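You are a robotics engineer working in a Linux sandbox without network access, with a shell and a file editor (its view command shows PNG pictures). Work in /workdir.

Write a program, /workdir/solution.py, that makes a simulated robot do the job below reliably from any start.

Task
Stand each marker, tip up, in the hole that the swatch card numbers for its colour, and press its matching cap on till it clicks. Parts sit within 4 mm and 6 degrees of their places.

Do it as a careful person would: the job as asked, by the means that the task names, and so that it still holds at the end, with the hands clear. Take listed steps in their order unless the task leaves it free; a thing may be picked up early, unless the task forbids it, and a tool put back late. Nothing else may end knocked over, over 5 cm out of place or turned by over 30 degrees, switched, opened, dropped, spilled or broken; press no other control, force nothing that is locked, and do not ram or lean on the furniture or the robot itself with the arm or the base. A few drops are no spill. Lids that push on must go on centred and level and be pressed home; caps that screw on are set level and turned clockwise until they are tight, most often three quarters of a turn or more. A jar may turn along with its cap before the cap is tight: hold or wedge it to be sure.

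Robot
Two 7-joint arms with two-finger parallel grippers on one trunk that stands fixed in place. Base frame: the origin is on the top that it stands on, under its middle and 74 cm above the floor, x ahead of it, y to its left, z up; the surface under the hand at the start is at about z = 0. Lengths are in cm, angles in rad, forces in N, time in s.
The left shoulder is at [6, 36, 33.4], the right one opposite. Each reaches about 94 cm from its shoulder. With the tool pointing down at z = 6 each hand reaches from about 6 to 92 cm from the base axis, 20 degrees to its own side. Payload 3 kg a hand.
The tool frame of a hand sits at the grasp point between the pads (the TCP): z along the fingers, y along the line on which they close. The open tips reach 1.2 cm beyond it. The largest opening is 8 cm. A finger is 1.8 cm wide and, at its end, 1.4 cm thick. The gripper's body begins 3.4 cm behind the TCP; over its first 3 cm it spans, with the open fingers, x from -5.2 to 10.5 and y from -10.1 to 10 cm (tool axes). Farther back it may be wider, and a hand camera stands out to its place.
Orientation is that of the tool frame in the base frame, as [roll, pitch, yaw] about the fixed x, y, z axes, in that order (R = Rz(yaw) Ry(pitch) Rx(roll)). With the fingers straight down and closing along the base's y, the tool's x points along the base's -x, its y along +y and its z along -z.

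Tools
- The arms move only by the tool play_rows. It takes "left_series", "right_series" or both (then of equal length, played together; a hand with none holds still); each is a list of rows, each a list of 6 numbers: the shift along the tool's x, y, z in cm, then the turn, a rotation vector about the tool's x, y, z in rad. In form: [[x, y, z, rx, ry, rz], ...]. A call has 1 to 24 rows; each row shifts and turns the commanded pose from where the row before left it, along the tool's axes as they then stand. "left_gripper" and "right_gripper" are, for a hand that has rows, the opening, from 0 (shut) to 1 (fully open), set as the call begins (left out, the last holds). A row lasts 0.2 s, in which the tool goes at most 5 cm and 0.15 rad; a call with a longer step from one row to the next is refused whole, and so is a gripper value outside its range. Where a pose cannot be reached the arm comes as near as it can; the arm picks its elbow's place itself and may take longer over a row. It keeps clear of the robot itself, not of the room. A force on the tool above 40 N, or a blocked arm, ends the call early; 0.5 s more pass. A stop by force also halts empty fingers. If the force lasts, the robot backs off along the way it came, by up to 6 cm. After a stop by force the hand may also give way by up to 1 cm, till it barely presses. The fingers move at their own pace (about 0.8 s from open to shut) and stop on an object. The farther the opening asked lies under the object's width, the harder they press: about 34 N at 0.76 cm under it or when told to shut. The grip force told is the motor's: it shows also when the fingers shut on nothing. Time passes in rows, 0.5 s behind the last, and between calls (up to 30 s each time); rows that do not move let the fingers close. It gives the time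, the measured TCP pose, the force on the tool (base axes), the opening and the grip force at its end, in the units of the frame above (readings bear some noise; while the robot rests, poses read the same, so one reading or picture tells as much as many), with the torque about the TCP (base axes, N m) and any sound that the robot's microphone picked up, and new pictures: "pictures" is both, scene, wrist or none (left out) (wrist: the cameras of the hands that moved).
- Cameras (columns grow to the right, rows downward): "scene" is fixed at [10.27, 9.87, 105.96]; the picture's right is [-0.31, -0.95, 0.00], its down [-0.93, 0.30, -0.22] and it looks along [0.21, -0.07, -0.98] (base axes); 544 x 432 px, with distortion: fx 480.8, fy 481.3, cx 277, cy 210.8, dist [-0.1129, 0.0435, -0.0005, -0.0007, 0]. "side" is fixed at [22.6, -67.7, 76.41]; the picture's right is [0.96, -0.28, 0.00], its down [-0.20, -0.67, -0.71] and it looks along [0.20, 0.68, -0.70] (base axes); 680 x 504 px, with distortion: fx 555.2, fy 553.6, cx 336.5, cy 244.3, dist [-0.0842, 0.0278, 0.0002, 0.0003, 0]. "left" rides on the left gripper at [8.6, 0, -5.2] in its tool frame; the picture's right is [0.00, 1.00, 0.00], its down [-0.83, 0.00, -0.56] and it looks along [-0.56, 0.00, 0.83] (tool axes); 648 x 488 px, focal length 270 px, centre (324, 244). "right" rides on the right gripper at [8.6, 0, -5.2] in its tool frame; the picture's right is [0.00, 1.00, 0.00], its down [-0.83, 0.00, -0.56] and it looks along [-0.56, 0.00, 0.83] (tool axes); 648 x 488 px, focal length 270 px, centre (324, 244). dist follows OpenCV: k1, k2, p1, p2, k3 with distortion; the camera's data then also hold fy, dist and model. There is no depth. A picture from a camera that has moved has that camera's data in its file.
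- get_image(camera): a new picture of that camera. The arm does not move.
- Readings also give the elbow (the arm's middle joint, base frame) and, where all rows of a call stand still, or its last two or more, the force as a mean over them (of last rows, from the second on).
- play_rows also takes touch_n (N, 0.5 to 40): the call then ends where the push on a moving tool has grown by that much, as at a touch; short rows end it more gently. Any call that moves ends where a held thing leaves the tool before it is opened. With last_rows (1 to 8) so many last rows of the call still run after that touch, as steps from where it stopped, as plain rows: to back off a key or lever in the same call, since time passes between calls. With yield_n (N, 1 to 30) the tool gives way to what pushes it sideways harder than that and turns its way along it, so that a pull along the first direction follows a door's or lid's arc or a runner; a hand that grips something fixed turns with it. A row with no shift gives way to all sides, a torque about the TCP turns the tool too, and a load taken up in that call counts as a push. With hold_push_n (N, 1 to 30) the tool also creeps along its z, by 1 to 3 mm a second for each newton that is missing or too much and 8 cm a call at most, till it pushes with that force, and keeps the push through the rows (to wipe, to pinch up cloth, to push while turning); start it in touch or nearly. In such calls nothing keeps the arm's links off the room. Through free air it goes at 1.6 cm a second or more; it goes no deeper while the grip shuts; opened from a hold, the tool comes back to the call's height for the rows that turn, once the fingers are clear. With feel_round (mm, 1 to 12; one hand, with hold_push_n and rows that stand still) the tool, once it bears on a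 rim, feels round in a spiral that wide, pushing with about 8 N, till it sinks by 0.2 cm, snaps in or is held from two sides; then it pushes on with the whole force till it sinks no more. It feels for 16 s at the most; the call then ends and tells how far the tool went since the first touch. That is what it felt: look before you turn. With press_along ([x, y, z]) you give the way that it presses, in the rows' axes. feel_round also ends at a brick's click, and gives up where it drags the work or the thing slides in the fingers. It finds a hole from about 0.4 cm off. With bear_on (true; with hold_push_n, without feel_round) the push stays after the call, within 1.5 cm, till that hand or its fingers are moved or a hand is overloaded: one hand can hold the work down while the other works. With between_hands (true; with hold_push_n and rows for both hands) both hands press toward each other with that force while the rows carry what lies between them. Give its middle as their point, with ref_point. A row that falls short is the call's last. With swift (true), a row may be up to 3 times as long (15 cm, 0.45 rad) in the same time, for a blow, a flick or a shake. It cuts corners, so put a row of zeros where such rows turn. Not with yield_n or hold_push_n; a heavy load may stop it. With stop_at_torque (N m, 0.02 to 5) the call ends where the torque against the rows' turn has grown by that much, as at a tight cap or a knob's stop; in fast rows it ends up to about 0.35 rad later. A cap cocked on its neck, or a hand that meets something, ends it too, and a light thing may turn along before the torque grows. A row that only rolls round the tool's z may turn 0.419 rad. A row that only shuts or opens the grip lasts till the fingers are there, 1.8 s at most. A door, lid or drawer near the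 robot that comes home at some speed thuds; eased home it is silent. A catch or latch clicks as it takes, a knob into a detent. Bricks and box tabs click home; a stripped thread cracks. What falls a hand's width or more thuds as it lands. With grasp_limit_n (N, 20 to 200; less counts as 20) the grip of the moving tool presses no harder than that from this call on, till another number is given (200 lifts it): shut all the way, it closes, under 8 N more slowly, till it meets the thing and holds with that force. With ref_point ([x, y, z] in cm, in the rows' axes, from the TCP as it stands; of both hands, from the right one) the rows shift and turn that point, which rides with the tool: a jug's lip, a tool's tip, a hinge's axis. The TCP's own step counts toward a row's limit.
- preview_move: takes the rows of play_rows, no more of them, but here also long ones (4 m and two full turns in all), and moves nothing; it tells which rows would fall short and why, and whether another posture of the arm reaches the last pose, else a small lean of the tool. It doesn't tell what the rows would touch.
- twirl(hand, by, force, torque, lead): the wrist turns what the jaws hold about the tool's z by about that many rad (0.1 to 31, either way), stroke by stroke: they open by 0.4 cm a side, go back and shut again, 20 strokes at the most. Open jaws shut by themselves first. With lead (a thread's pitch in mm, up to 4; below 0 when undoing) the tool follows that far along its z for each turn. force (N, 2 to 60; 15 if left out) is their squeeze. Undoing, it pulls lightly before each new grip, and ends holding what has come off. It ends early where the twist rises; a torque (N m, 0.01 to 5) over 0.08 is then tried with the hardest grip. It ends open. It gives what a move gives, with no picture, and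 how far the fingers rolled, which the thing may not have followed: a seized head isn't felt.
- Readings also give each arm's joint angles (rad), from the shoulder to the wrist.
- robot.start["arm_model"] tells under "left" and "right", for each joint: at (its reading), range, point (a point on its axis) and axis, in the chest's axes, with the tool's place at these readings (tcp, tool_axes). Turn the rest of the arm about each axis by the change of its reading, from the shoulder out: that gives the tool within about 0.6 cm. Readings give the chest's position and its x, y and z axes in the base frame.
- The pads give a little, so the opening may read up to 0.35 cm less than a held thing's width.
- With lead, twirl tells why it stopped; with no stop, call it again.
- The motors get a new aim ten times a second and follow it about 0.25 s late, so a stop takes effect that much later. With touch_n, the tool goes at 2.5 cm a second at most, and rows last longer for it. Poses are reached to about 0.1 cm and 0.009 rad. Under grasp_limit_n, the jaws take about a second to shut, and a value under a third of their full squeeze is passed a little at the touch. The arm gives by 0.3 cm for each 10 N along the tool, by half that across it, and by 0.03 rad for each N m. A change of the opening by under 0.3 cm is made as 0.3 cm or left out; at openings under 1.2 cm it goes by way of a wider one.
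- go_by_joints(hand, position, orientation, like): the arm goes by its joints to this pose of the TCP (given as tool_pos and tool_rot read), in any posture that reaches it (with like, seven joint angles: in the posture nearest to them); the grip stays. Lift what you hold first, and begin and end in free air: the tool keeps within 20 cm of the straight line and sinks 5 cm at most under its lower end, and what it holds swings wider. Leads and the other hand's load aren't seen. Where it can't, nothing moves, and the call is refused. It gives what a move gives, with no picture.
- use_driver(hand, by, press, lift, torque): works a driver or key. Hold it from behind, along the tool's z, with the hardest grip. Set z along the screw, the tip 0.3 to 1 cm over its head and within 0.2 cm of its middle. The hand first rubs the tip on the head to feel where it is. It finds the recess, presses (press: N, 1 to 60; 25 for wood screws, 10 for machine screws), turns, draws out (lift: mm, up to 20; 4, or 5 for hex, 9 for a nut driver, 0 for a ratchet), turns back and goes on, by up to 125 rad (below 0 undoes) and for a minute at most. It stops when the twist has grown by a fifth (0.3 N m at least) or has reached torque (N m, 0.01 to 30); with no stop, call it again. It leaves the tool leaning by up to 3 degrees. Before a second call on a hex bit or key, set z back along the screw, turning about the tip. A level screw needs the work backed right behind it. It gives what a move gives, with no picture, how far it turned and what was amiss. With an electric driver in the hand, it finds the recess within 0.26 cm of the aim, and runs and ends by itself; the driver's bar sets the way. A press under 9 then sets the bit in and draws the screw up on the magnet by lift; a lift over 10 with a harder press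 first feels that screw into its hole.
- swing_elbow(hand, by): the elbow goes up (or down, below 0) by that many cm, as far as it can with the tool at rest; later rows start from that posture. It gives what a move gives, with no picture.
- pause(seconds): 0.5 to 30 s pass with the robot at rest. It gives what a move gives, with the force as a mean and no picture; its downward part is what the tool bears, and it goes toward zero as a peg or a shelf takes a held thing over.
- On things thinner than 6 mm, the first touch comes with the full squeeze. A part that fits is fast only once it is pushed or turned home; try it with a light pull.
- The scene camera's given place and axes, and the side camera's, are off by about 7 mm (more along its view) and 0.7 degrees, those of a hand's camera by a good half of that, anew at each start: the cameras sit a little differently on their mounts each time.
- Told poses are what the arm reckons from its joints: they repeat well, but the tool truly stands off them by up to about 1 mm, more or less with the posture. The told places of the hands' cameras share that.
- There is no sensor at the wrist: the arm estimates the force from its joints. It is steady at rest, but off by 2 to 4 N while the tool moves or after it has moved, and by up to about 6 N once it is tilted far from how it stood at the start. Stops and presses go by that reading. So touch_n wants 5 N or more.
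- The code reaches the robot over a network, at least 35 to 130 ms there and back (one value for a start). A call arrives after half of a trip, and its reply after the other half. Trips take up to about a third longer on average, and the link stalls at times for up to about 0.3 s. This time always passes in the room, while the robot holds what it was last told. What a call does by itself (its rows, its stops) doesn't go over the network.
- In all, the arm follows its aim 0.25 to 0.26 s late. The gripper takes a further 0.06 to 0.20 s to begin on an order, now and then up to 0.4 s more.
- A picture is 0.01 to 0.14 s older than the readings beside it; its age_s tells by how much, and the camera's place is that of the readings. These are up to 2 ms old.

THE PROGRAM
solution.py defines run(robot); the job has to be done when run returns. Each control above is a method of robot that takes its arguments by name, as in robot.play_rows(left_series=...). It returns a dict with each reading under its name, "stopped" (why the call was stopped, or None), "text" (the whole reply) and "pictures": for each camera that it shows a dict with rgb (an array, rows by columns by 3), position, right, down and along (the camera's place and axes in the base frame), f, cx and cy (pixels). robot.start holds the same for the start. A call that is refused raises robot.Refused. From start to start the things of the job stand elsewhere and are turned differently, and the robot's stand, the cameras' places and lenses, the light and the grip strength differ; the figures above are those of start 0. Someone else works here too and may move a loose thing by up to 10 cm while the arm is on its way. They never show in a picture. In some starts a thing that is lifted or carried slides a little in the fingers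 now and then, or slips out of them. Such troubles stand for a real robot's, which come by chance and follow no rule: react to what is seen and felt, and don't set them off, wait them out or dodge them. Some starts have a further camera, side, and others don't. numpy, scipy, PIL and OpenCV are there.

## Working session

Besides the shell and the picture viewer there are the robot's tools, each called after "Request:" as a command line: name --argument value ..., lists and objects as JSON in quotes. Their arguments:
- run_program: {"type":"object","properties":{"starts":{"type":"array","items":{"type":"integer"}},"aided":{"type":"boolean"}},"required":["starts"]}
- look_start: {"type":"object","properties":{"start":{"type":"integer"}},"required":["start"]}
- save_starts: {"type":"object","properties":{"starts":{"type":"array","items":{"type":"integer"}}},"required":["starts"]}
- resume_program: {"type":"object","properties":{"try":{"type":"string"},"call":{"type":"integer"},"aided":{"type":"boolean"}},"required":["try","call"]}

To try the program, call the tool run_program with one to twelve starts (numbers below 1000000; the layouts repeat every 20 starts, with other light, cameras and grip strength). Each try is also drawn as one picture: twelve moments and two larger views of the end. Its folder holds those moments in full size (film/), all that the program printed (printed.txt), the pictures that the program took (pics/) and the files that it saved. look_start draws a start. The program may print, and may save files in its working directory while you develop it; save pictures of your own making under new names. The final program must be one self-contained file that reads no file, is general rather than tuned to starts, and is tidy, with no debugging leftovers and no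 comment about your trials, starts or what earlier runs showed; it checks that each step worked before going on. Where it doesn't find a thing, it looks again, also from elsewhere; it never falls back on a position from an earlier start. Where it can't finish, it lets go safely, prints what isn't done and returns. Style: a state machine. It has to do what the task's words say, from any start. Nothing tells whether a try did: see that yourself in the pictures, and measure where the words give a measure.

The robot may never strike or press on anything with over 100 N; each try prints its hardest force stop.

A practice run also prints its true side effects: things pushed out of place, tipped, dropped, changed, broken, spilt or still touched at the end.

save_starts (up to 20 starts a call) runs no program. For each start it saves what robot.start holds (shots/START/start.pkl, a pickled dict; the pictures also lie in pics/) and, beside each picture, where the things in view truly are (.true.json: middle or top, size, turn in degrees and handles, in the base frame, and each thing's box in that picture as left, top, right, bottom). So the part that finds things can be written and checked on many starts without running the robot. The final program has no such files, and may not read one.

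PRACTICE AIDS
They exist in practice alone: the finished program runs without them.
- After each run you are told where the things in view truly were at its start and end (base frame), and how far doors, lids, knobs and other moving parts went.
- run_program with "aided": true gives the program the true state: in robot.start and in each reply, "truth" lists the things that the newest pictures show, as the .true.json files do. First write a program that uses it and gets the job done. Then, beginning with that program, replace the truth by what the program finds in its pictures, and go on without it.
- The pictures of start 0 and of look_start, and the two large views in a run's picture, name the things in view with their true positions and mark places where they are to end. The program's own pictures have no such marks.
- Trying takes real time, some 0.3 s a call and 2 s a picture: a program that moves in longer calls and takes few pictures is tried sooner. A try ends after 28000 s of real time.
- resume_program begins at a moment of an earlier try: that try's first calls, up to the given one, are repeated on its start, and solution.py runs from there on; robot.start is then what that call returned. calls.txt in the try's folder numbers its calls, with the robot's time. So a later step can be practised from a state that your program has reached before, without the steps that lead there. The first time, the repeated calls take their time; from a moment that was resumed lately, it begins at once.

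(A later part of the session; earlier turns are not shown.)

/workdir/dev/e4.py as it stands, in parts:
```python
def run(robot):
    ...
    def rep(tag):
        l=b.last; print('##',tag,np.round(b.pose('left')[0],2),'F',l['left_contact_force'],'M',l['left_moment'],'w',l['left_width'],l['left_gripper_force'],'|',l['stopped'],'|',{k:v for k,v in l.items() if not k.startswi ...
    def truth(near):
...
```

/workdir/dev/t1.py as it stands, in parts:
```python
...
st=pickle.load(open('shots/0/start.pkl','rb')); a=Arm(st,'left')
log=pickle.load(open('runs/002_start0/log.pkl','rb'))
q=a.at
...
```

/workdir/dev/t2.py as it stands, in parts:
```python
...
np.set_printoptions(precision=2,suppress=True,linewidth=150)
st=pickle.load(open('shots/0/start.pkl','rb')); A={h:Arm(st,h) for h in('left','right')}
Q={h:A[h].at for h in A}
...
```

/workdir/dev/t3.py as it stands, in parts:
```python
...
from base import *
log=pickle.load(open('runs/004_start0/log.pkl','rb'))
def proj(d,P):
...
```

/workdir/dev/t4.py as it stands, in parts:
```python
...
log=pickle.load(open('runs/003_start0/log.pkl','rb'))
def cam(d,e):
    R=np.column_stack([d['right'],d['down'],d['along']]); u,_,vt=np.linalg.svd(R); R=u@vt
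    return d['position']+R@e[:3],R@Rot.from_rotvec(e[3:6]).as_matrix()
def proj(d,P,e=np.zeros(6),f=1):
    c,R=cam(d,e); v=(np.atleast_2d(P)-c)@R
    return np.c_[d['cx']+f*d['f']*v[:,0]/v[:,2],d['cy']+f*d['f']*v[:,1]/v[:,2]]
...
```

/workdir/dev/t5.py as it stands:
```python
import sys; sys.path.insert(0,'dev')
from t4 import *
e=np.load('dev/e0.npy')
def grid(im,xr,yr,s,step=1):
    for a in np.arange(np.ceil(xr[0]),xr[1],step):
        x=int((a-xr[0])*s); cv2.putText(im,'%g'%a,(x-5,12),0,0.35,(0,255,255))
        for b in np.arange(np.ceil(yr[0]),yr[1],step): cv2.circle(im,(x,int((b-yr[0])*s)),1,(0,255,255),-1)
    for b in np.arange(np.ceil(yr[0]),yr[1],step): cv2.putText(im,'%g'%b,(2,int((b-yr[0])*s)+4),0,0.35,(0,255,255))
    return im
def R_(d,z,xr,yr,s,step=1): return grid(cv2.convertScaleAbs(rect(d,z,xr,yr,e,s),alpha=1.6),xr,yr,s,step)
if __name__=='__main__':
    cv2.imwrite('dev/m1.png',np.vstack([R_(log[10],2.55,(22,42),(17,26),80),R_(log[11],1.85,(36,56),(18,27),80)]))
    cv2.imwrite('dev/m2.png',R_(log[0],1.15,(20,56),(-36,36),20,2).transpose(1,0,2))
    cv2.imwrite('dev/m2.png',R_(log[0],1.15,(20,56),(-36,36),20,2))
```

```bash
cd /workdir; cat > dev/t6.py <<'EOF'
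import sys; sys.path.insert(0,'dev')
from t5 import *
l2=pickle.load(open('runs/002_start0/log.pkl','rb')); l4=pickle.load(open('runs/004_start0/log.pkl','rb')); l7=pickle.load(open('runs/007_start0/log.pkl','rb'))
def ray(d,uv):
    c,R=cam(d,e); v=R@np.array([(uv[0]+.5-d['cx'])/d['f'],(uv[1]+.5-d['cy'])/d['f'],1]); return c,v/np.linalg.norm(v)
def tri(*obs):
    A=np.zeros((3,3));b=np.zeros(3)
    for d,uv in obs:
        c,v=ray(d,uv); M=np.eye(3)-np.outer(v,v); A+=M;b+=M@c
    P=np.linalg.solve(A,b); return P,[np.round(proj(d,P,e)[0]-uv,1) for d,uv in obs]
def onz(d,uv,z):
    c,v=ray(d,uv); return c+v*(z-c[2])/v[2]
a=l2[7]; b=l2[4]; c=l4[7]
def cor(d,uv):
    g=cv2.cvtColor(d['rgb'],cv2.COLOR_RGB2GRAY); return cv2.cornerSubPix(g,np.float32([[uv]]),(3,3),(-1,-1),(3,30,0.01))[0,0]
print('card BL(+y)',tri((a,(468,157)),(b,(468,272)),(c,(390,130))))
print('card TL(+y)',tri((a,(461,353)),(b,(460,467)),(c,(567,397))))
print('card BR(-y)',tri((a,(187,155)),(b,(183,270))))
print('card TR(-y)',tri((a,(191,351)),(b,(187,464))))
s=pickle.load(open('shots/0/start.pkl','rb'))['pictures']['left']
print('wall corner',onz(s,(540,230),0),onz(s,(648,60),0), 'cloth',onz(s,(404,112),0))
# swatches
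import colorsys
def sw(d):
    hsv=cv2.cvtColor(d['rgb'],cv2.COLOR_RGB2HSV); m=cv2.morphologyEx((hsv[...,1]>95).astype(np.uint8),cv2.MORPH_OPEN,np.ones((9,9)))
    n,lab,st,ce=cv2.connectedComponentsWithStats(m); L=[(ce[i],st[i,4]) for i in range(1,n) if 700<st[i,4]<2000 and st[i,4]>.85*st[i,2]*st[i,3]]
    return sorted([x[0] for x in L],key=lambda p:(round(p[1]/40),p[0]))
A=sw(a);Bq=sw(b);print(np.array(A),np.array(Bq))
for u in A:
    best=min([tri((a,u),(b,v)) for v in Bq],key=lambda r:np.abs(r[1]).sum()+10*abs(r[0][0]-62)*(abs(r[0][0]-62)>9)); print(best)
# side rectification through pegs
def side(d,x,yr,zr,s=60):
    Y,Z=np.meshgrid(np.arange(yr[0],yr[1],1/s),np.arange(zr[1],zr[0],-1/s))
    m=proj(d,np.c_[np.full(Y.size,x),Y.ravel(),Z.ravel()],e).reshape(*Y.shape,2).astype(np.float32)-0.5
    im=cv2.convertScaleAbs(cv2.remap(d['rgb'][...,::-1].copy(),m[...,0],m[...,1],cv2.INTER_CUBIC),alpha=1.8)
    for z in np.arange(zr[0],zr[1],.5): cv2.putText(im,'%g'%z,(0,int((zr[1]-z)*s)+4),0,.4,(0,255,255)); [cv2.circle(im,(int((y-yr[0])*s),int((zr[1]-z)*s)),1,(0,255,255)) for y in np.arange(yr[0],yr[1],.5)]
    return im
cv2.imwrite('dev/m1.png',np.vstack([side(l2[2],44.1,(12,32),(0,4)),side(l2[3],44.1,(12,32),(0,4)),side(l2[4],26,(-12,8),(0,6))]))
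cv2.imwrite('dev/m2.png',R_(log[1],5.4,(24,39),(-12,12),40))
EOF
python3 dev/t6.py
```

```text
card BL(+y) (array([55.671, 21.484,  0.226]), [array([-0.4,  0.8]), array([0.6, 1.5]), array([-0. , -1.3])])
card TL(+y) (array([70.333, 21.684, 26.477]), [array([0.2, 0.3]), array([0.8, 0.5]), array([0.7, 1. ])])
card BR(-y) (array([ 55.62 , -20.603,   0.551]), [array([0.8, 0.5]), array([0.2, 0.5])])
card TR(-y) (array([ 70.44 , -20.412,  26.799]), [array([0.6, 0.5]), array([0.4, 0.5])])
wall corner [74.271 69.923  0.   ] [50.974 71.859  0.   ] cloth [56.825 44.35   0.   ]
[[215.988 218.516]
 [282.514 219.487]
 [349.    220.   ]
 [415.237 220.663]
 [217.546 301.01 ]
 [282.409 301.688]
 [347.691 302.396]
 [412.752 302.92 ]] [[280.599 335.224]
 [347.855 336.067]
 [414.461 336.298]
 [214.224 415.553]
 [280.457 416.013]
 [346.259 417.081]
 [412.453 417.645]]
(array([45.967, -9.399, 17.495]), [array([3. , 0.6]), array([-2.1,  1. ])])
(array([60.065, -6.127,  8.914]), [array([0.9, 0.5]), array([0.1, 0.5])])
(array([60.037,  3.885,  8.861]), [array([0.7, 0.5]), array([0.3, 0.5])])
(array([60.231, 13.897,  8.702]), [array([0.3, 0.5]), array([0.7, 0.5])])
(array([ 66.262, -16.069,  19.913]), [array([0.8, 0.5]), array([0.2, 0.6])])
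(array([66.438, -6.096, 19.828]), [array([1. , 0.5]), array([0. , 0.5])])
(array([66.429,  3.94 , 19.796]), [array([0.7, 0.5]), array([0.3, 0.5])])
(array([66.511, 14.01 , 19.711]), [array([0.8, 0.5]), array([0.2, 0.4])])
```

View /workdir/dev/m1.png

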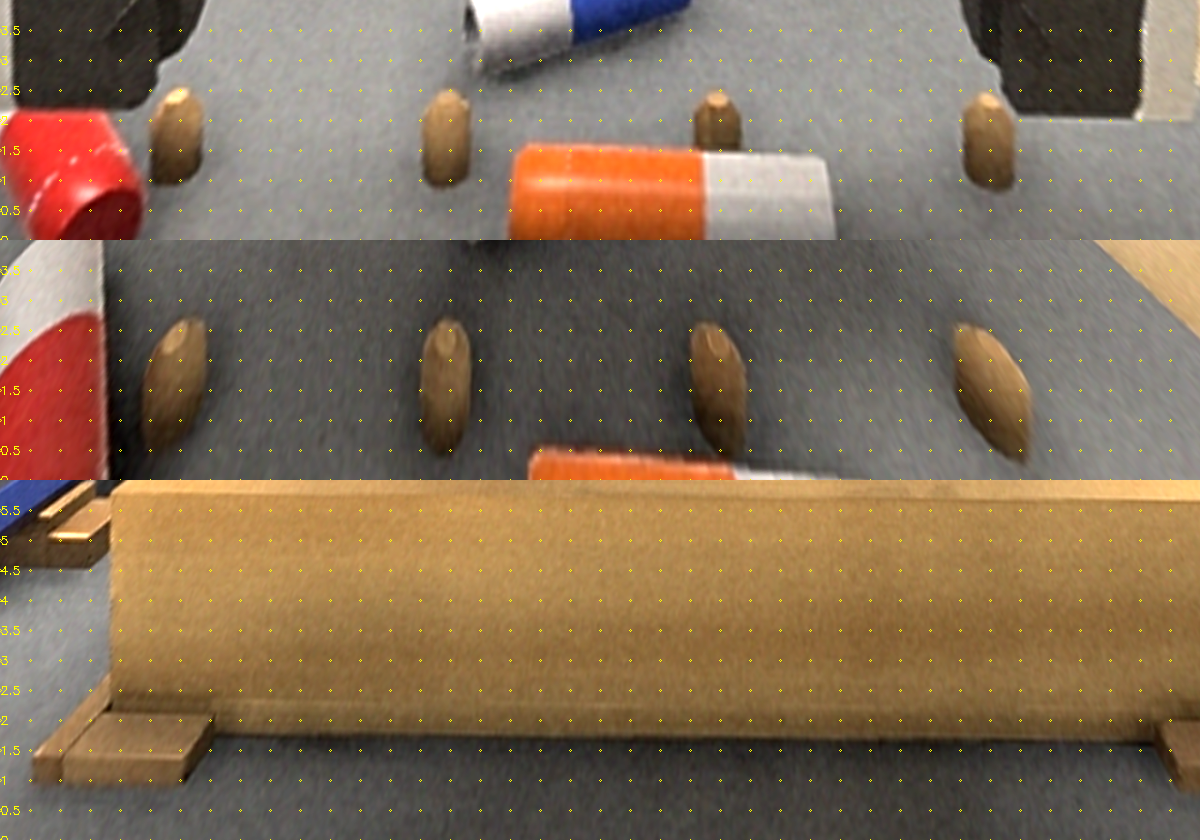

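View /workdir/dev/m2.png

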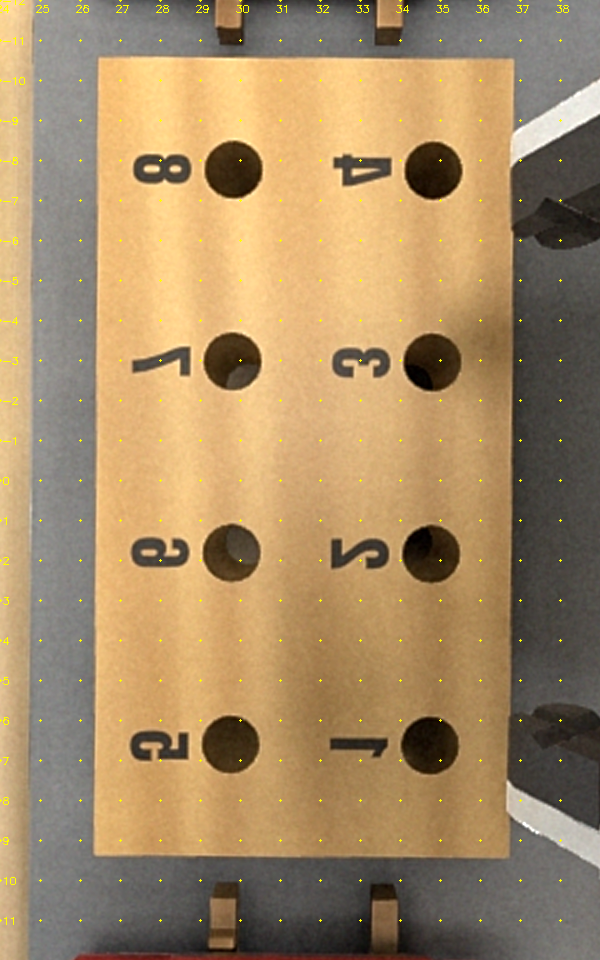

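```bash
cd /workdir; ls; ls dev; cat dev/base.py; cat dev/kin.py; cat dev/e5.py
```

```text
dev
pics
runs
shots
solution.py
start0
base.py
e0.npy
e1.py
e2.py
e3.py
e4.py
e5.py
kin.py
m1.png
m2.png
mont.py
scenes0.png
scenes12.png
scenes18.png
scenes6.png
t1.py
t2.py
t3.py
t4.py
t5.py
t6.py
import numpy as np, pickle, time
from scipy.spatial.transform import Rotation as Rot
def rpy2R(r): return Rot.from_euler('xyz', r).as_matrix()
def R2rpy(R): return Rot.from_matrix(R).as_euler('xyz')
def tool_R(az, tilt):
    """az: heading (deg) of tool +x (camera side) when upright; tilt>0: the camera side rises"""
    a=np.radians(az); t=np.radians(tilt)
    h=np.array([np.cos(a),np.sin(a),0.]); up=np.array([0,0,1.])
    x=h*np.cos(t)+up*np.sin(t); z=h*np.sin(t)-up*np.cos(t)
    return np.column_stack([x,np.cross(z,x),z])
class B:
    def __init__(s, robot):
        s.r=robot; s.last=robot.start; s.log=[]
        s.st=dict(robot.start)
    def upd(s,rep):
        s.last=rep; s.st.update(rep); return rep
    def pose(s,h): return np.array(s.st[h+'_tool_pos'],float), rpy2R(s.st[h+'_tool_rot'])
    def rows(s,h,p,R,step=4.5,turn=0.14):
        p0,R0=s.pose(h); p=np.array(p,float)
        rv=Rot.from_matrix(R0.T@R).as_rotvec()
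        n=int(max(1,np.ceil(np.linalg.norm(p-p0)/step),np.ceil(np.linalg.norm(rv)/turn)))
        out=[];Rc=R0
        for i in range(n):
            out.append([*map(float,Rc.T@(p-p0)/n),*map(float,rv/n)])
            Rc=Rc@Rot.from_rotvec(rv/n).as_matrix()
        return out
    def go(s,h,p,R,step=4.5,turn=0.14,grip=None,**kw):
        rows=s.rows(h,p,R,step,turn)
        for i in range(0,len(rows),24):
            a={h+'_series':rows[i:i+24]}
            if grip is not None: a[h+'_gripper']=grip
            rep=s.upd(s.r.play_rows(**a,**kw))
            if rep['stopped']: print('STOPPED',rep['stopped']); break
        pp,RR=s.pose(h)
        print(h,'err',np.round(pp-p,2),np.round(Rot.from_matrix(RR@R.T).as_rotvec(),3),'q',s.st[h+'_joint angles'],'F',s.st[h+'_contact_force'],'w',s.st[h+'_width'])
        return rep
    def pic(s,c,tag=''):
        rep=s.r.get_image(camera=c)
        d=dict(rep['pictures'][c]); d['cam']=c; d['tag']=tag; d['truth']=rep.get('truth')
        d['state']={k:v for k,v in s.st.items() if k not in('pictures','truth','arm_model')}
        s.log.append(d); return d
    def save(s,name='log.pkl'):
        pickle.dump(s.log,open(name,'wb'))
import numpy as np
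from scipy.spatial.transform import Rotation as Rot
def axrot(a,t):
    x,y,z=a; c=np.cos(t); s=np.sin(t); C=1-c
    return np.array([[c+x*x*C,x*y*C-z*s,x*z*C+y*s],[y*x*C+z*s,c+y*y*C,y*z*C-x*s],[z*x*C-y*s,z*y*C+x*s,c+z*z*C]])
def logR(R): return Rot.from_matrix(R).as_rotvec()
class Arm:
    def __init__(s,start,h):
        m=start['arm_model'][h]; c=np.array(start['chest position'])
        s.at=np.array(m['at']); s.rng=np.array(m['range']); s.pt=np.array(m['point'])+c
        s.ax=np.array(m['axis']); s.ax/=np.linalg.norm(s.ax,axis=1)[:,None]
        s.tcp=np.array(m['tcp'])+c; u,_,vt=np.linalg.svd(np.array(m['tool_axes']).T); s.R=u@vt
    def fk(s,q):
        R=np.eye(3); t=np.zeros(3); P=[];A=[]
        for i in range(7):
            P.append(R@s.pt[i]+t); A.append(R@s.ax[i])
            Ri=axrot(s.ax[i],q[i]-s.at[i]); t=t+R@(s.pt[i]-Ri@s.pt[i]); R=R@Ri
        return R@s.tcp+t,R@s.R,np.array(P),np.array(A)
    def step(s,q,p,R,L=100.,iters=20):
        q=np.array(q,float)
        for _ in range(iters):
            pp,RR,P,A=s.fk(q)
            e=np.r_[(p-pp)/L,logR(R@RR.T)]
            if np.abs(e).max()<1e-5: break
            J=np.vstack([np.cross(A,pp-P).T/L,A.T])
            q=q+J.T@np.linalg.solve(J@J.T+1e-6*np.eye(6),e)
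        return q
    def line(s,q,p,R,n=20):
        p0,R0,_,_=s.fk(q); rv=logR(R0.T@R); out=[]
        for i in range(1,n+1):
            q=s.step(q,p0+(np.array(p)-p0)*i/n,R0@Rot.from_rotvec(rv*i/n).as_matrix()); out.append(q)
        return np.array(out)
def run(robot):
    b=B(robot)
    def rep(tag):
        l=b.last; print('##',tag,np.round(b.pose('left')[0],2),'F',l['left_contact_force'],'M',l['left_moment'],'w',l['left_width'],l['left_gripper_force'],'|',l['stopped'],'|',{k:v for k,v in l.items() if not k.startswith(('left','right','chest','text','pictures','truth','stopped'))})
    def truth(near):
        d=b.pic('left')
        for t in d['truth']:
            if np.linalg.norm(np.array(t['centre'][:2])-near[:2])<3: print('   T',t)
    def hold(g,n=4,**k): return b.upd(robot.play_rows(left_series=[[0]*6]*n,left_gripper=g,**k))
    def swing(p,az0,t0,az1,t1):
        p0=b.pose('left')[0]
        for i in range(1,4): b.go('left',p0+(np.array(p)-p0)*i/3,tool_R(az0+(az1-az0)*i/3,t0+(t1-t0)*i/3))
    hole=np.array([29.76,1.8])
    b.go('left',[32,2,26],tool_R(0,-50))
    swing([44,-4,22],0,-50,180,20)
    d=b.pic('left'); 
    T=[t for t in d['truth'] if 'cap' in t['name']]; T=min(T,key=lambda t:np.linalg.norm(np.array(t['centre'][:2])-[43.4,-6.5])); print(T)
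    az=T['yaw']+270; c=np.array(T['centre']); m=np.array([np.cos(np.radians(az)),np.sin(np.radians(az)),0])
    swing(c+[0,0,12],180,20,az,35)
    R=tool_R(az,35); g=c-0.9*m
    b.go('left',g+[0,0,4],R,grip=0.3);b.go('left',g+[0,0,4],R); truth(c)
    b.go('left',g+[0,0,0.95],R,step=0.5,touch_n=6); rep('down');  truth(c)
    hold(0); rep('grip'); truth(c); off=b.pose('left')[0][2]-1.8
    b.go('left',g+[0,0,20],R); rep('lift'); truth(c)
    R2=tool_R(0,-55)
    b.go('left',g+[0,0,24],R); swing([hole[0]+off,hole[1],24],az,35,0,-55); truth(hole)
    b.go('left',[hole[0]+off,hole[1],20.0],R2); b.go('left',[hole[0]+off,hole[1],20.0],R2); rep('above'); truth(hole)
    b.go('left',[hole[0]+off,hole[1],15],R2,step=0.3,touch_n=6); rep('on'); truth(hole); print(b.last['text'])
    for f in (10,15,20,30):
        p=b.pose('left')[0]
        b.go('left',p-[0,0,1.0],R2,step=0.1,touch_n=f); rep('press%d'%f); truth(hole)
    print(b.last['text'])
    hold(0.35); rep('open'); truth(hole)
    b.go('left',[hole[0]+off,hole[1],24],R2); truth(hole)
    b.save()
```

```bash
cd /workdir; cat dev/t4.py; ls runs; ls runs/007; ls runs/007/pics | head -80; ls shots/3 shots/3/pics; cat runs/007/printed.txt | head -60
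```

```text
import pickle,sys,cv2; sys.path.insert(0,'dev')
from base import *
from scipy.optimize import least_squares
np.set_printoptions(precision=3,suppress=True,linewidth=150)
log=pickle.load(open('runs/003_start0/log.pkl','rb'))
def cam(d,e):
    R=np.column_stack([d['right'],d['down'],d['along']]); u,_,vt=np.linalg.svd(R); R=u@vt
    return d['position']+R@e[:3],R@Rot.from_rotvec(e[3:6]).as_matrix()
def proj(d,P,e=np.zeros(6),f=1):
    c,R=cam(d,e); v=(np.atleast_2d(P)-c)@R
    return np.c_[d['cx']+f*d['f']*v[:,0]/v[:,2],d['cy']+f*d['f']*v[:,1]/v[:,2]]
def rect(d,z,xr,yr,e=np.zeros(6),s=20):
    X,Y=np.meshgrid(np.arange(xr[0],xr[1],1/s),np.arange(yr[0],yr[1],1/s))
    m=proj(d,np.c_[X.ravel(),Y.ravel(),np.full(X.size,z)],e).reshape(*X.shape,2).astype(np.float32)-0.5
    return cv2.remap(d['rgb'][...,::-1].copy(),m[...,0],m[...,1],cv2.INTER_CUBIC)
H0=np.array([[x,y,5.3] for x in(34.7,29.5) for y in(7,2,-3,-8)])
if __name__=='__main__':
    obs=[];ims=[]
    for k,d in enumerate(log[:10]):
        im=rect(d,5.3,(25,38),(-12,12)); g=im[...,2].astype(float)
        bg=cv2.medianBlur(im[...,2],61).astype(float)
        m=(g<0.68*bg).astype(np.uint8); n,lab,st,ce=cv2.connectedComponentsWithStats(m)
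        for i in range(1,n):
            if 400<st[i,4]<800 and abs(st[i,2]-st[i,3])<4 and st[i,4]>0.7*st[i,2]*st[i,3]:
                P=np.array([25+ce[i,0]/20,-12+ce[i,1]/20,5.3]); j=np.linalg.norm(H0-P,axis=1).argmin()
                if np.linalg.norm(H0[j]-P)<1.3: obs.append((k,j,proj(d,P)[0],2*np.sqrt(st[i,4]/np.pi)/20)); cv2.circle(im,tuple(int(v) for v in ce[i]),3,(0,0,255))
        ims.append(im)
    cv2.imwrite('dev/m1.png',np.vstack([np.hstack(ims[:5]),np.hstack(ims[5:])]))
    print(len(obs),np.median([o[3] for o in obs]))
    def res(x): return np.concatenate([proj(log[k],x[7:].reshape(8,3)[j],x[:6],x[6])[0]-uv for k,j,uv,_ in obs])
    r=least_squares(res,np.r_[np.zeros(6),1,H0.ravel()],loss='soft_l1',f_scale=0.5)
    print(r.x[:7]); print(r.x[7:].reshape(8,3)); rr=res(r.x).reshape(-1,2); print(np.sqrt((rr**2).mean()))
    for k in range(10): print(k,rr[[o[0]==k for o in obs]].mean(0),rr[[o[0]==k for o in obs]].std(0))
    np.save('dev/e0.npy',r.x[:6])
002_start0
003_start0
004_start0
005_start0
006_start0
007_start0
shots/3:
pics
start.pkl

shots/3/pics:
000_left.json
000_left.png
000_left.true.json
000_right.json
000_right.png
000_right.true.json
000_scene.json
000_scene.png
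000_scene.true.json
000_side.json
000_side.png
000_side.true.jsonls: cannot access 'runs/007': No such file or directory
ls: cannot access 'runs/007/pics': No such file or directory
cat: runs/007/printed.txt: No such file or directory
```

```bash
cd /workdir; ls runs/*/pics | head -150 | tr '\n' ' '; cat dev/mont.py; for i in 0 1 2 3 4 5 6 7 8 9 10 11 12 13 14 15 16 17 18 19; do ls shots/$i/pics | grep -c side.png; done | tr '\n' ' '
```

```text
runs/002_start0/pics: 000_left.json 000_left.png 000_right.json 000_right.png 000_scene.json 000_scene.png 000_side.json 000_side.png 003_left.json 003_left.png 006_left.json 006_left.png 008_left.json 008_left.png 010_left.json 010_left.png 014_left.json 014_left.png 016_left.json 016_left.png 018_left.json 018_left.png 020_left.json 020_left.png 022_scene.json 022_scene.png 023_side.json 023_side.png  runs/003_start0/pics: 000_left.json 000_left.png 000_right.json 000_right.png 000_scene.json 000_scene.png 000_side.json 000_side.png 005_left.json 005_left.png 007_left.json 007_left.png 009_left.json 009_left.png 012_left.json 012_left.png 014_left.json 014_left.png 016_left.json 016_left.png 019_left.json 019_left.png 021_left.json 021_left.png 024_left.json 024_left.png 026_left.json 026_left.png 029_left.json 029_left.png 031_left.json 031_left.png 036_side.json 036_side.png 042_side.json 042_side.png 047_side.json 047_side.png 053_left.json 053_left.png 063_left.json 063_left.png 065_left.json 065_left.png 068_left.json 068_left.png 070_left.json 070_left.png 071_right.json 071_right.png  runs/004_start0/pics: 000_left.json 000_left.png 000_right.json 000_right.png 000_scene.json 000_scene.png 000_side.json 000_side.png 005_left.json 005_left.png 007_left.json 007_left.png 009_left.json 009_left.png 013_left.json 013_left.png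 015_left.json 015_left.png 021_left.json 021_left.png 023_left.json 023_left.png 027_left.json 027_left.png  runs/005_start0/pics: 000_left.json 000_left.png 000_right.json 000_right.png 000_scene.json 000_scene.png 000_side.json 000_side.png 003_left.json 003_left.png 007_left.json 007_left.png 009_left.json 009_left.png 012_left.json 012_left.png 017_left.json 017_left.png 020_left.json 020_left.png 023_left.json 023_left.png 024_side.json 024_side.png 026_left.json 026_left.png 028_left.json 028_left.png 033_left.json 033_left.png  runs/006_start0/pics: 000_left.json 000_left.png 000_right.json 000_right.png 000_scene.json 000_scene.png 000_side.json 000_side.png 003_left.json import sys, cv2, numpy as np
def mont(files,out,cols=2,scale=1.0):
    ims=[cv2.imread(f) if isinstance(f,str) else f for f in files]
    h=max(i.shape[0] for i in ims); w=max(i.shape[1] for i in ims)
    ims=[cv2.copyMakeBorder(i,0,h-i.shape[0],0,w-i.shape[1],cv2.BORDER_CONSTANT) for i in ims]
    for i,f in zip(ims,files):
        if isinstance(f,str): cv2.putText(i,f.split('/')[-1],(5,15),0,0.5,(0,255,255),1)
    while len(ims)%cols: ims.append(np.zeros_like(ims[0]))
    m=np.vstack([np.hstack(ims[i:i+cols]) for i in range(0,len(ims),cols)])
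    if scale!=1: m=cv2.resize(m,None,fx=scale,fy=scale,interpolation=cv2.INTER_AREA if scale<1 else cv2.INTER_CUBIC)
    cv2.imwrite(out,m)
if __name__=='__main__':
    mont(sys.argv[4:],sys.argv[1],int(sys.argv[2]),float(sys.argv[3]))
1 1 1 1 1 1 1 1 1 1 1 1 1 1 1 1 1 1 1 1 
```

View /workdir/dev/scenes0.png

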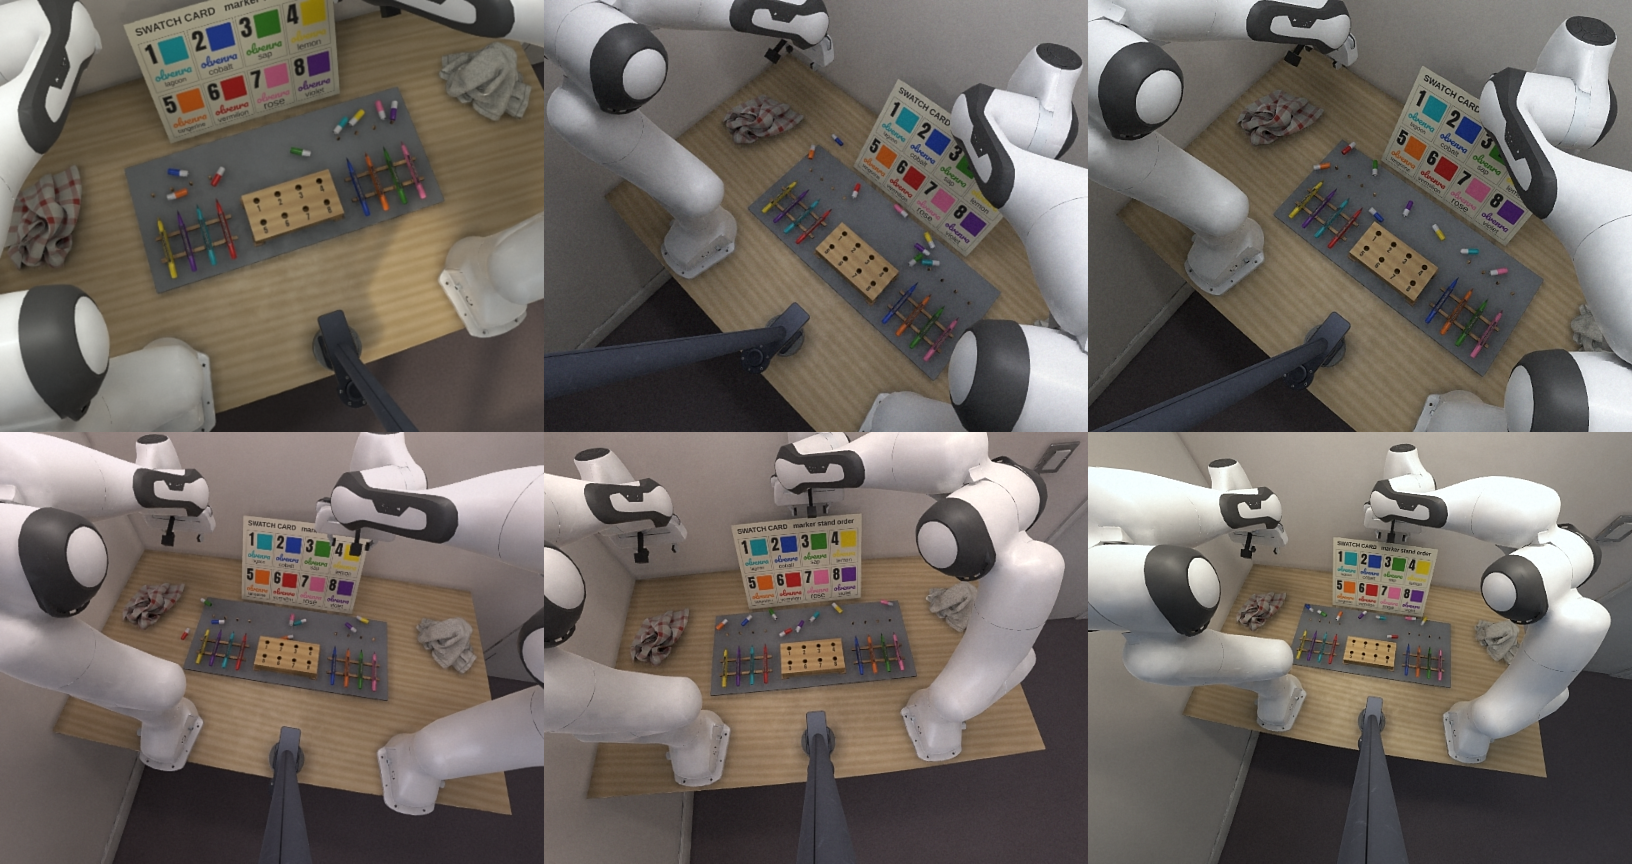

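```bash
cd /workdir; ls runs/006_start0/pics/*.png | tr '\n' ' '; echo; ls runs/007_start0/pics/*.png | tr '\n' ' '; python3 dev/mont.py dev/m1.png 3 0.85 runs/003_start0/pics/005_left.png runs/003_start0/pics/016_left.png runs/003_start0/pics/031_left.png runs/003_start0/pics/053_left.png runs/003_start0/pics/065_left.png runs/003_start0/pics/071_right.png
```

```text
runs/006_start0/pics/000_left.png runs/006_start0/pics/000_right.png runs/006_start0/pics/000_scene.png runs/006_start0/pics/000_side.png runs/006_start0/pics/003_left.png runs/006_start0/pics/008_left.png runs/006_start0/pics/011_left.png runs/006_start0/pics/016_left.png runs/006_start0/pics/019_left.png runs/006_start0/pics/022_left.png runs/006_start0/pics/023_side.png runs/006_start0/pics/025_left.png runs/006_start0/pics/027_left.png runs/006_start0/pics/032_left.png runs/006_start0/pics/040_left.png runs/006_start0/pics/042_left.png runs/006_start0/pics/044_left.png runs/006_start0/pics/047_left.png runs/006_start0/pics/052_left.png runs/006_start0/pics/055_left.png runs/006_start0/pics/058_left.png runs/006_start0/pics/060_left.png runs/006_start0/pics/063_left.png runs/006_start0/pics/065_left.png runs/006_start0/pics/068_left.png runs/006_start0/pics/070_left.png runs/006_start0/pics/072_left.png 
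runs/007_start0/pics/028_left.png runs/007_start0/pics/034_left.png runs/007_start0/pics/041_left.png runs/007_start0/pics/044_left.png runs/007_start0/pics/046_left.png runs/007_start0/pics/048_left.png runs/007_start0/pics/055_left.png runs/007_start0/pics/058_left.png runs/007_start0/pics/061_left.png runs/007_start0/pics/063_left.png runs/007_start0/pics/065_left.png runs/007_start0/pics/068_left.png runs/007_start0/pics/070_left.png runs/007_start0/pics/073_left.png runs/007_start0/pics/075_left.png 
```

View /workdir/dev/m1.png

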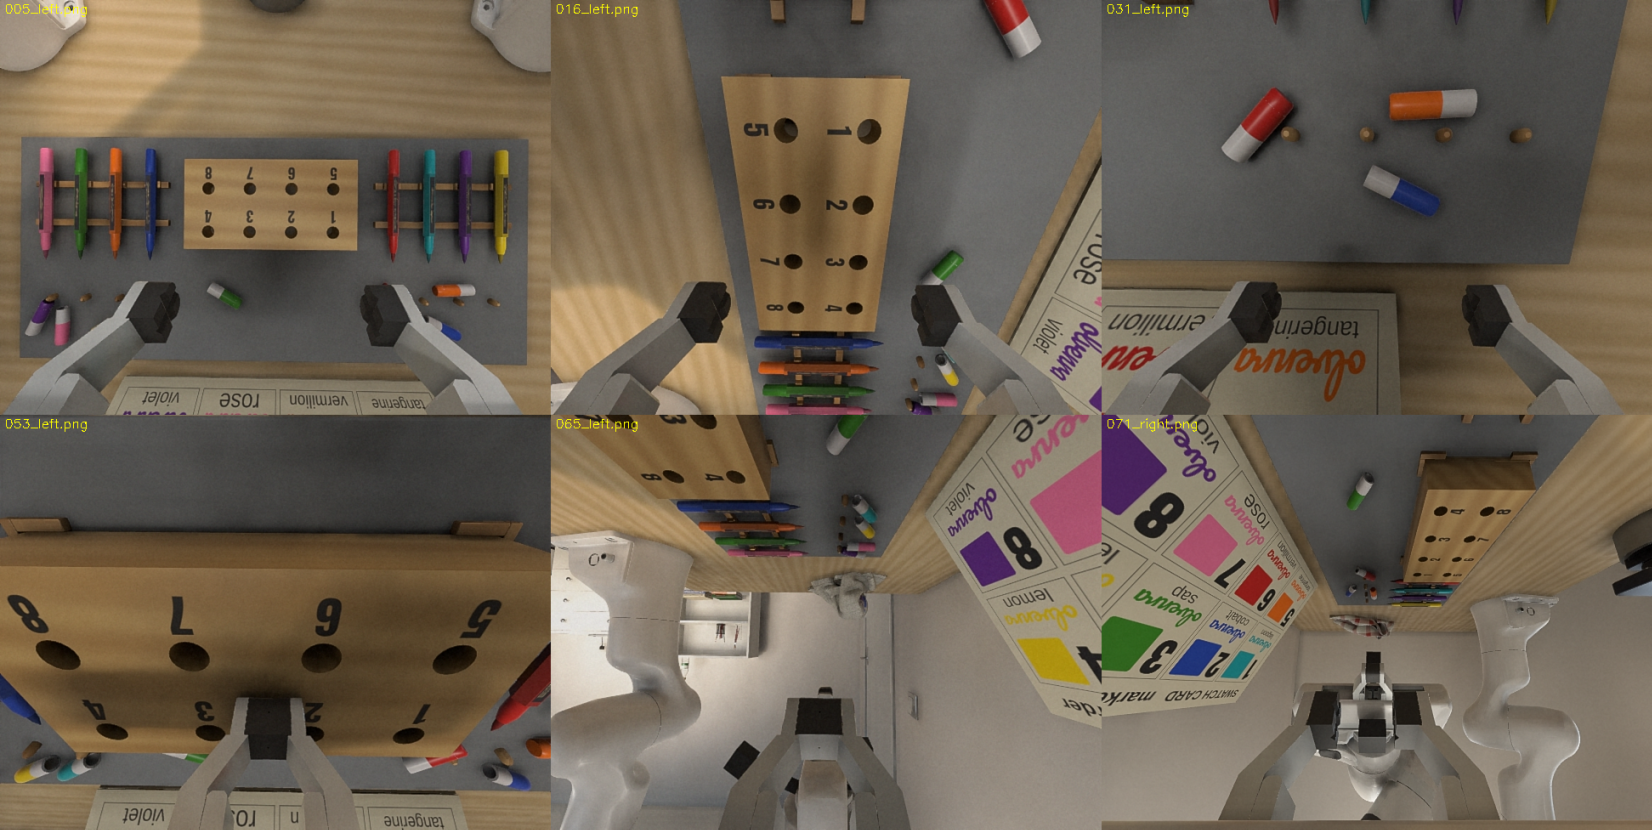

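```bash
cd /workdir; python3 dev/mont.py dev/m1.png 3 0.85 runs/006_start0/pics/019_left.png runs/006_start0/pics/027_left.png runs/006_start0/pics/040_left.png runs/006_start0/pics/044_left.png runs/007_start0/pics/041_left.png  runs/007_start0/pics/046_left.png runs/007_start0/pics/055_left.png runs/007_start0/pics/058_left.png runs/007_start0/pics/075_left.png; cat runs/007_start0/printed.txt | cut -c1-260 | tail -40
```

```text
STOPPED stopped in row 8 (left hand): the force on the tool changed by as much as was asked; the commanded pose now lies on the row's line, as far along as the tool got
left err [0.03 0.03 0.88] [0.004 0.005 0.007] q [0.826, 0.363, -0.138, 2.142, 0.592, 1.51, -2.773] F [0.2, 0.8, 3.0] w 1.29
## press15 [30.75  1.77 15.59] F [0.2, 0.8, 3.0] M [0.07, -0.01, 0.09] w 1.29 34.4 | stopped in row 8 (left hand): the force on the tool changed by as much as was asked; the commanded pose now lies on the row's line, as far along as the tool got | {'t': 67.4, 
   T {'name': 'broad marker', 'centre': [29.7, 1.8, 8.8], 'size': [1.4, 1.2, 14.3], 'yaw': -125.0, 'tilt': 1, 'foot_top_z': [1.7, 16.0]}
   T {'name': 'marker cap', 'centre': [29.7, 1.8, 14.8], 'size': [1.4, 1.4, 4.6], 'yaw': 15.0, 'tilt': 1, 'foot_top_z': [12.5, 17.1]}
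STOPPED stopped in row 9 (left hand): the force on the tool changed by as much as was asked; the commanded pose now lies on the row's line, as far along as the tool got
left err [-0.05 -0.03  1.  ] [-0.     0.    -0.004] q [0.824, 0.361, -0.133, 2.143, 0.586, 1.506, -2.779] F [0.8, -1.1, 2.1] w 1.29
## press20 [30.7   1.74 15.59] F [0.8, -1.1, 2.1] M [0.1, 0.18, -0.16] w 1.29 34.3 | stopped in row 9 (left hand): the force on the tool changed by as much as was asked; the commanded pose now lies on the row's line, as far along as the tool got | {'t': 69.9}
   T {'name': 'broad marker', 'centre': [29.7, 1.8, 8.8], 'size': [1.4, 1.2, 14.3], 'yaw': -125.0, 'tilt': 1, 'foot_top_z': [1.7, 16.0]}
   T {'name': 'marker cap', 'centre': [29.7, 1.8, 14.8], 'size': [1.4, 1.4, 4.6], 'yaw': 15.0, 'tilt': 1, 'foot_top_z': [12.5, 17.1]}
left err [ 0.14 -0.1   0.93] [-0.004  0.002 -0.004] q [0.82, 0.367, -0.129, 2.138, 0.588, 1.506, -2.782] F [0.6, -0.5, 30.6] w 1.29
## press30 [30.84  1.64 15.52] F [0.6, -0.5, 30.6] M [0.23, 0.62, -0.11] w 1.29 34.2 | None | {'t': 72.6}
   T {'name': 'broad marker', 'centre': [29.8, 1.8, 8.8], 'size': [1.4, 1.2, 14.3], 'yaw': -125.0, 'tilt': 1, 'foot_top_z': [1.6, 16.0]}
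   T {'name': 'marker cap', 'centre': [29.8, 1.7, 14.8], 'size': [1.4, 1.4, 4.6], 'yaw': 15.0, 'tilt': 1, 'foot_top_z': [12.4, 17.1]}
t: 72.6
left_tool_pos: [30.84, 1.64, 15.52]
left_tool_rot: [3.135, 0.962, -0.009]
left_contact_force: [0.6, -0.5, 30.6]
left_moment: [0.23, 0.62, -0.11]
left_width: 1.29
left_gripper_force: 34.2
left_joint angles: [0.82, 0.367, -0.129, 2.138, 0.588, 1.506, -2.782]
left_elbow: [19.71, 22.91, 60.0]
right_tool_pos: [42.0, -39.96, 35.05]
right_tool_rot: [3.14, 0.002, 3.14]
right_contact_force: [-0.1, -1.3, -2.6]
right_moment: [-0.03, 0.05, 0.11]
right_width: 7.99
right_gripper_force: 0.1
right_joint angles: [0.023, -0.602, -0.12, 2.597, -0.073, 1.143, -0.044]
right_elbow: [-5.1, -37.22, 64.12]
left joints allow a turn about the tool's z of: [0.873, -5.236]
chest position: [0.01, 0.0, 33.41]
chest axes: [[1.0, 0.0, 0.0003], [0.0, 1.0, 0.0], [-0.0003, 0.0, 1.0]]
## open [30.84  1.65 15.57] F [0.1, -1.1, -0.4] M [0.09, 0.24, -0.12] w 2.81 0.0 | None | {'t': 75.3}
   T {'name': 'broad marker', 'centre': [29.7, 1.9, 8.9], 'size': [1.4, 1.2, 14.3], 'yaw': -125.0, 'tilt': 0, 'foot_top_z': [1.7, 16.0]}
   T {'name': 'marker cap', 'centre': [29.7, 1.9, 14.8], 'size': [1.4, 1.4, 4.6], 'yaw': 15.0, 'tilt': 0, 'foot_top_z': [12.5, 17.1]}
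left err [-0.28  0.15 -0.98] [ 0.002 -0.011  0.006] q [0.803, 0.202, -0.122, 2.152, 0.56, 1.614, -2.686] F [-1.6, -1.3, -1.1] w 2.81
   T {'name': 'broad marker', 'centre': [29.7, 1.9, 8.9], 'size': [1.4, 1.2, 14.3], 'yaw': -125.0, 'tilt': 0, 'foot_top_z': [1.7, 16.0]}
   T {'name': 'marker cap', 'centre': [29.7, 1.9, 14.8], 'size': [1.4, 1.4, 4.6], 'yaw': 15.0, 'tilt': 0, 'foot_top_z': [12.5, 17.1]}
```

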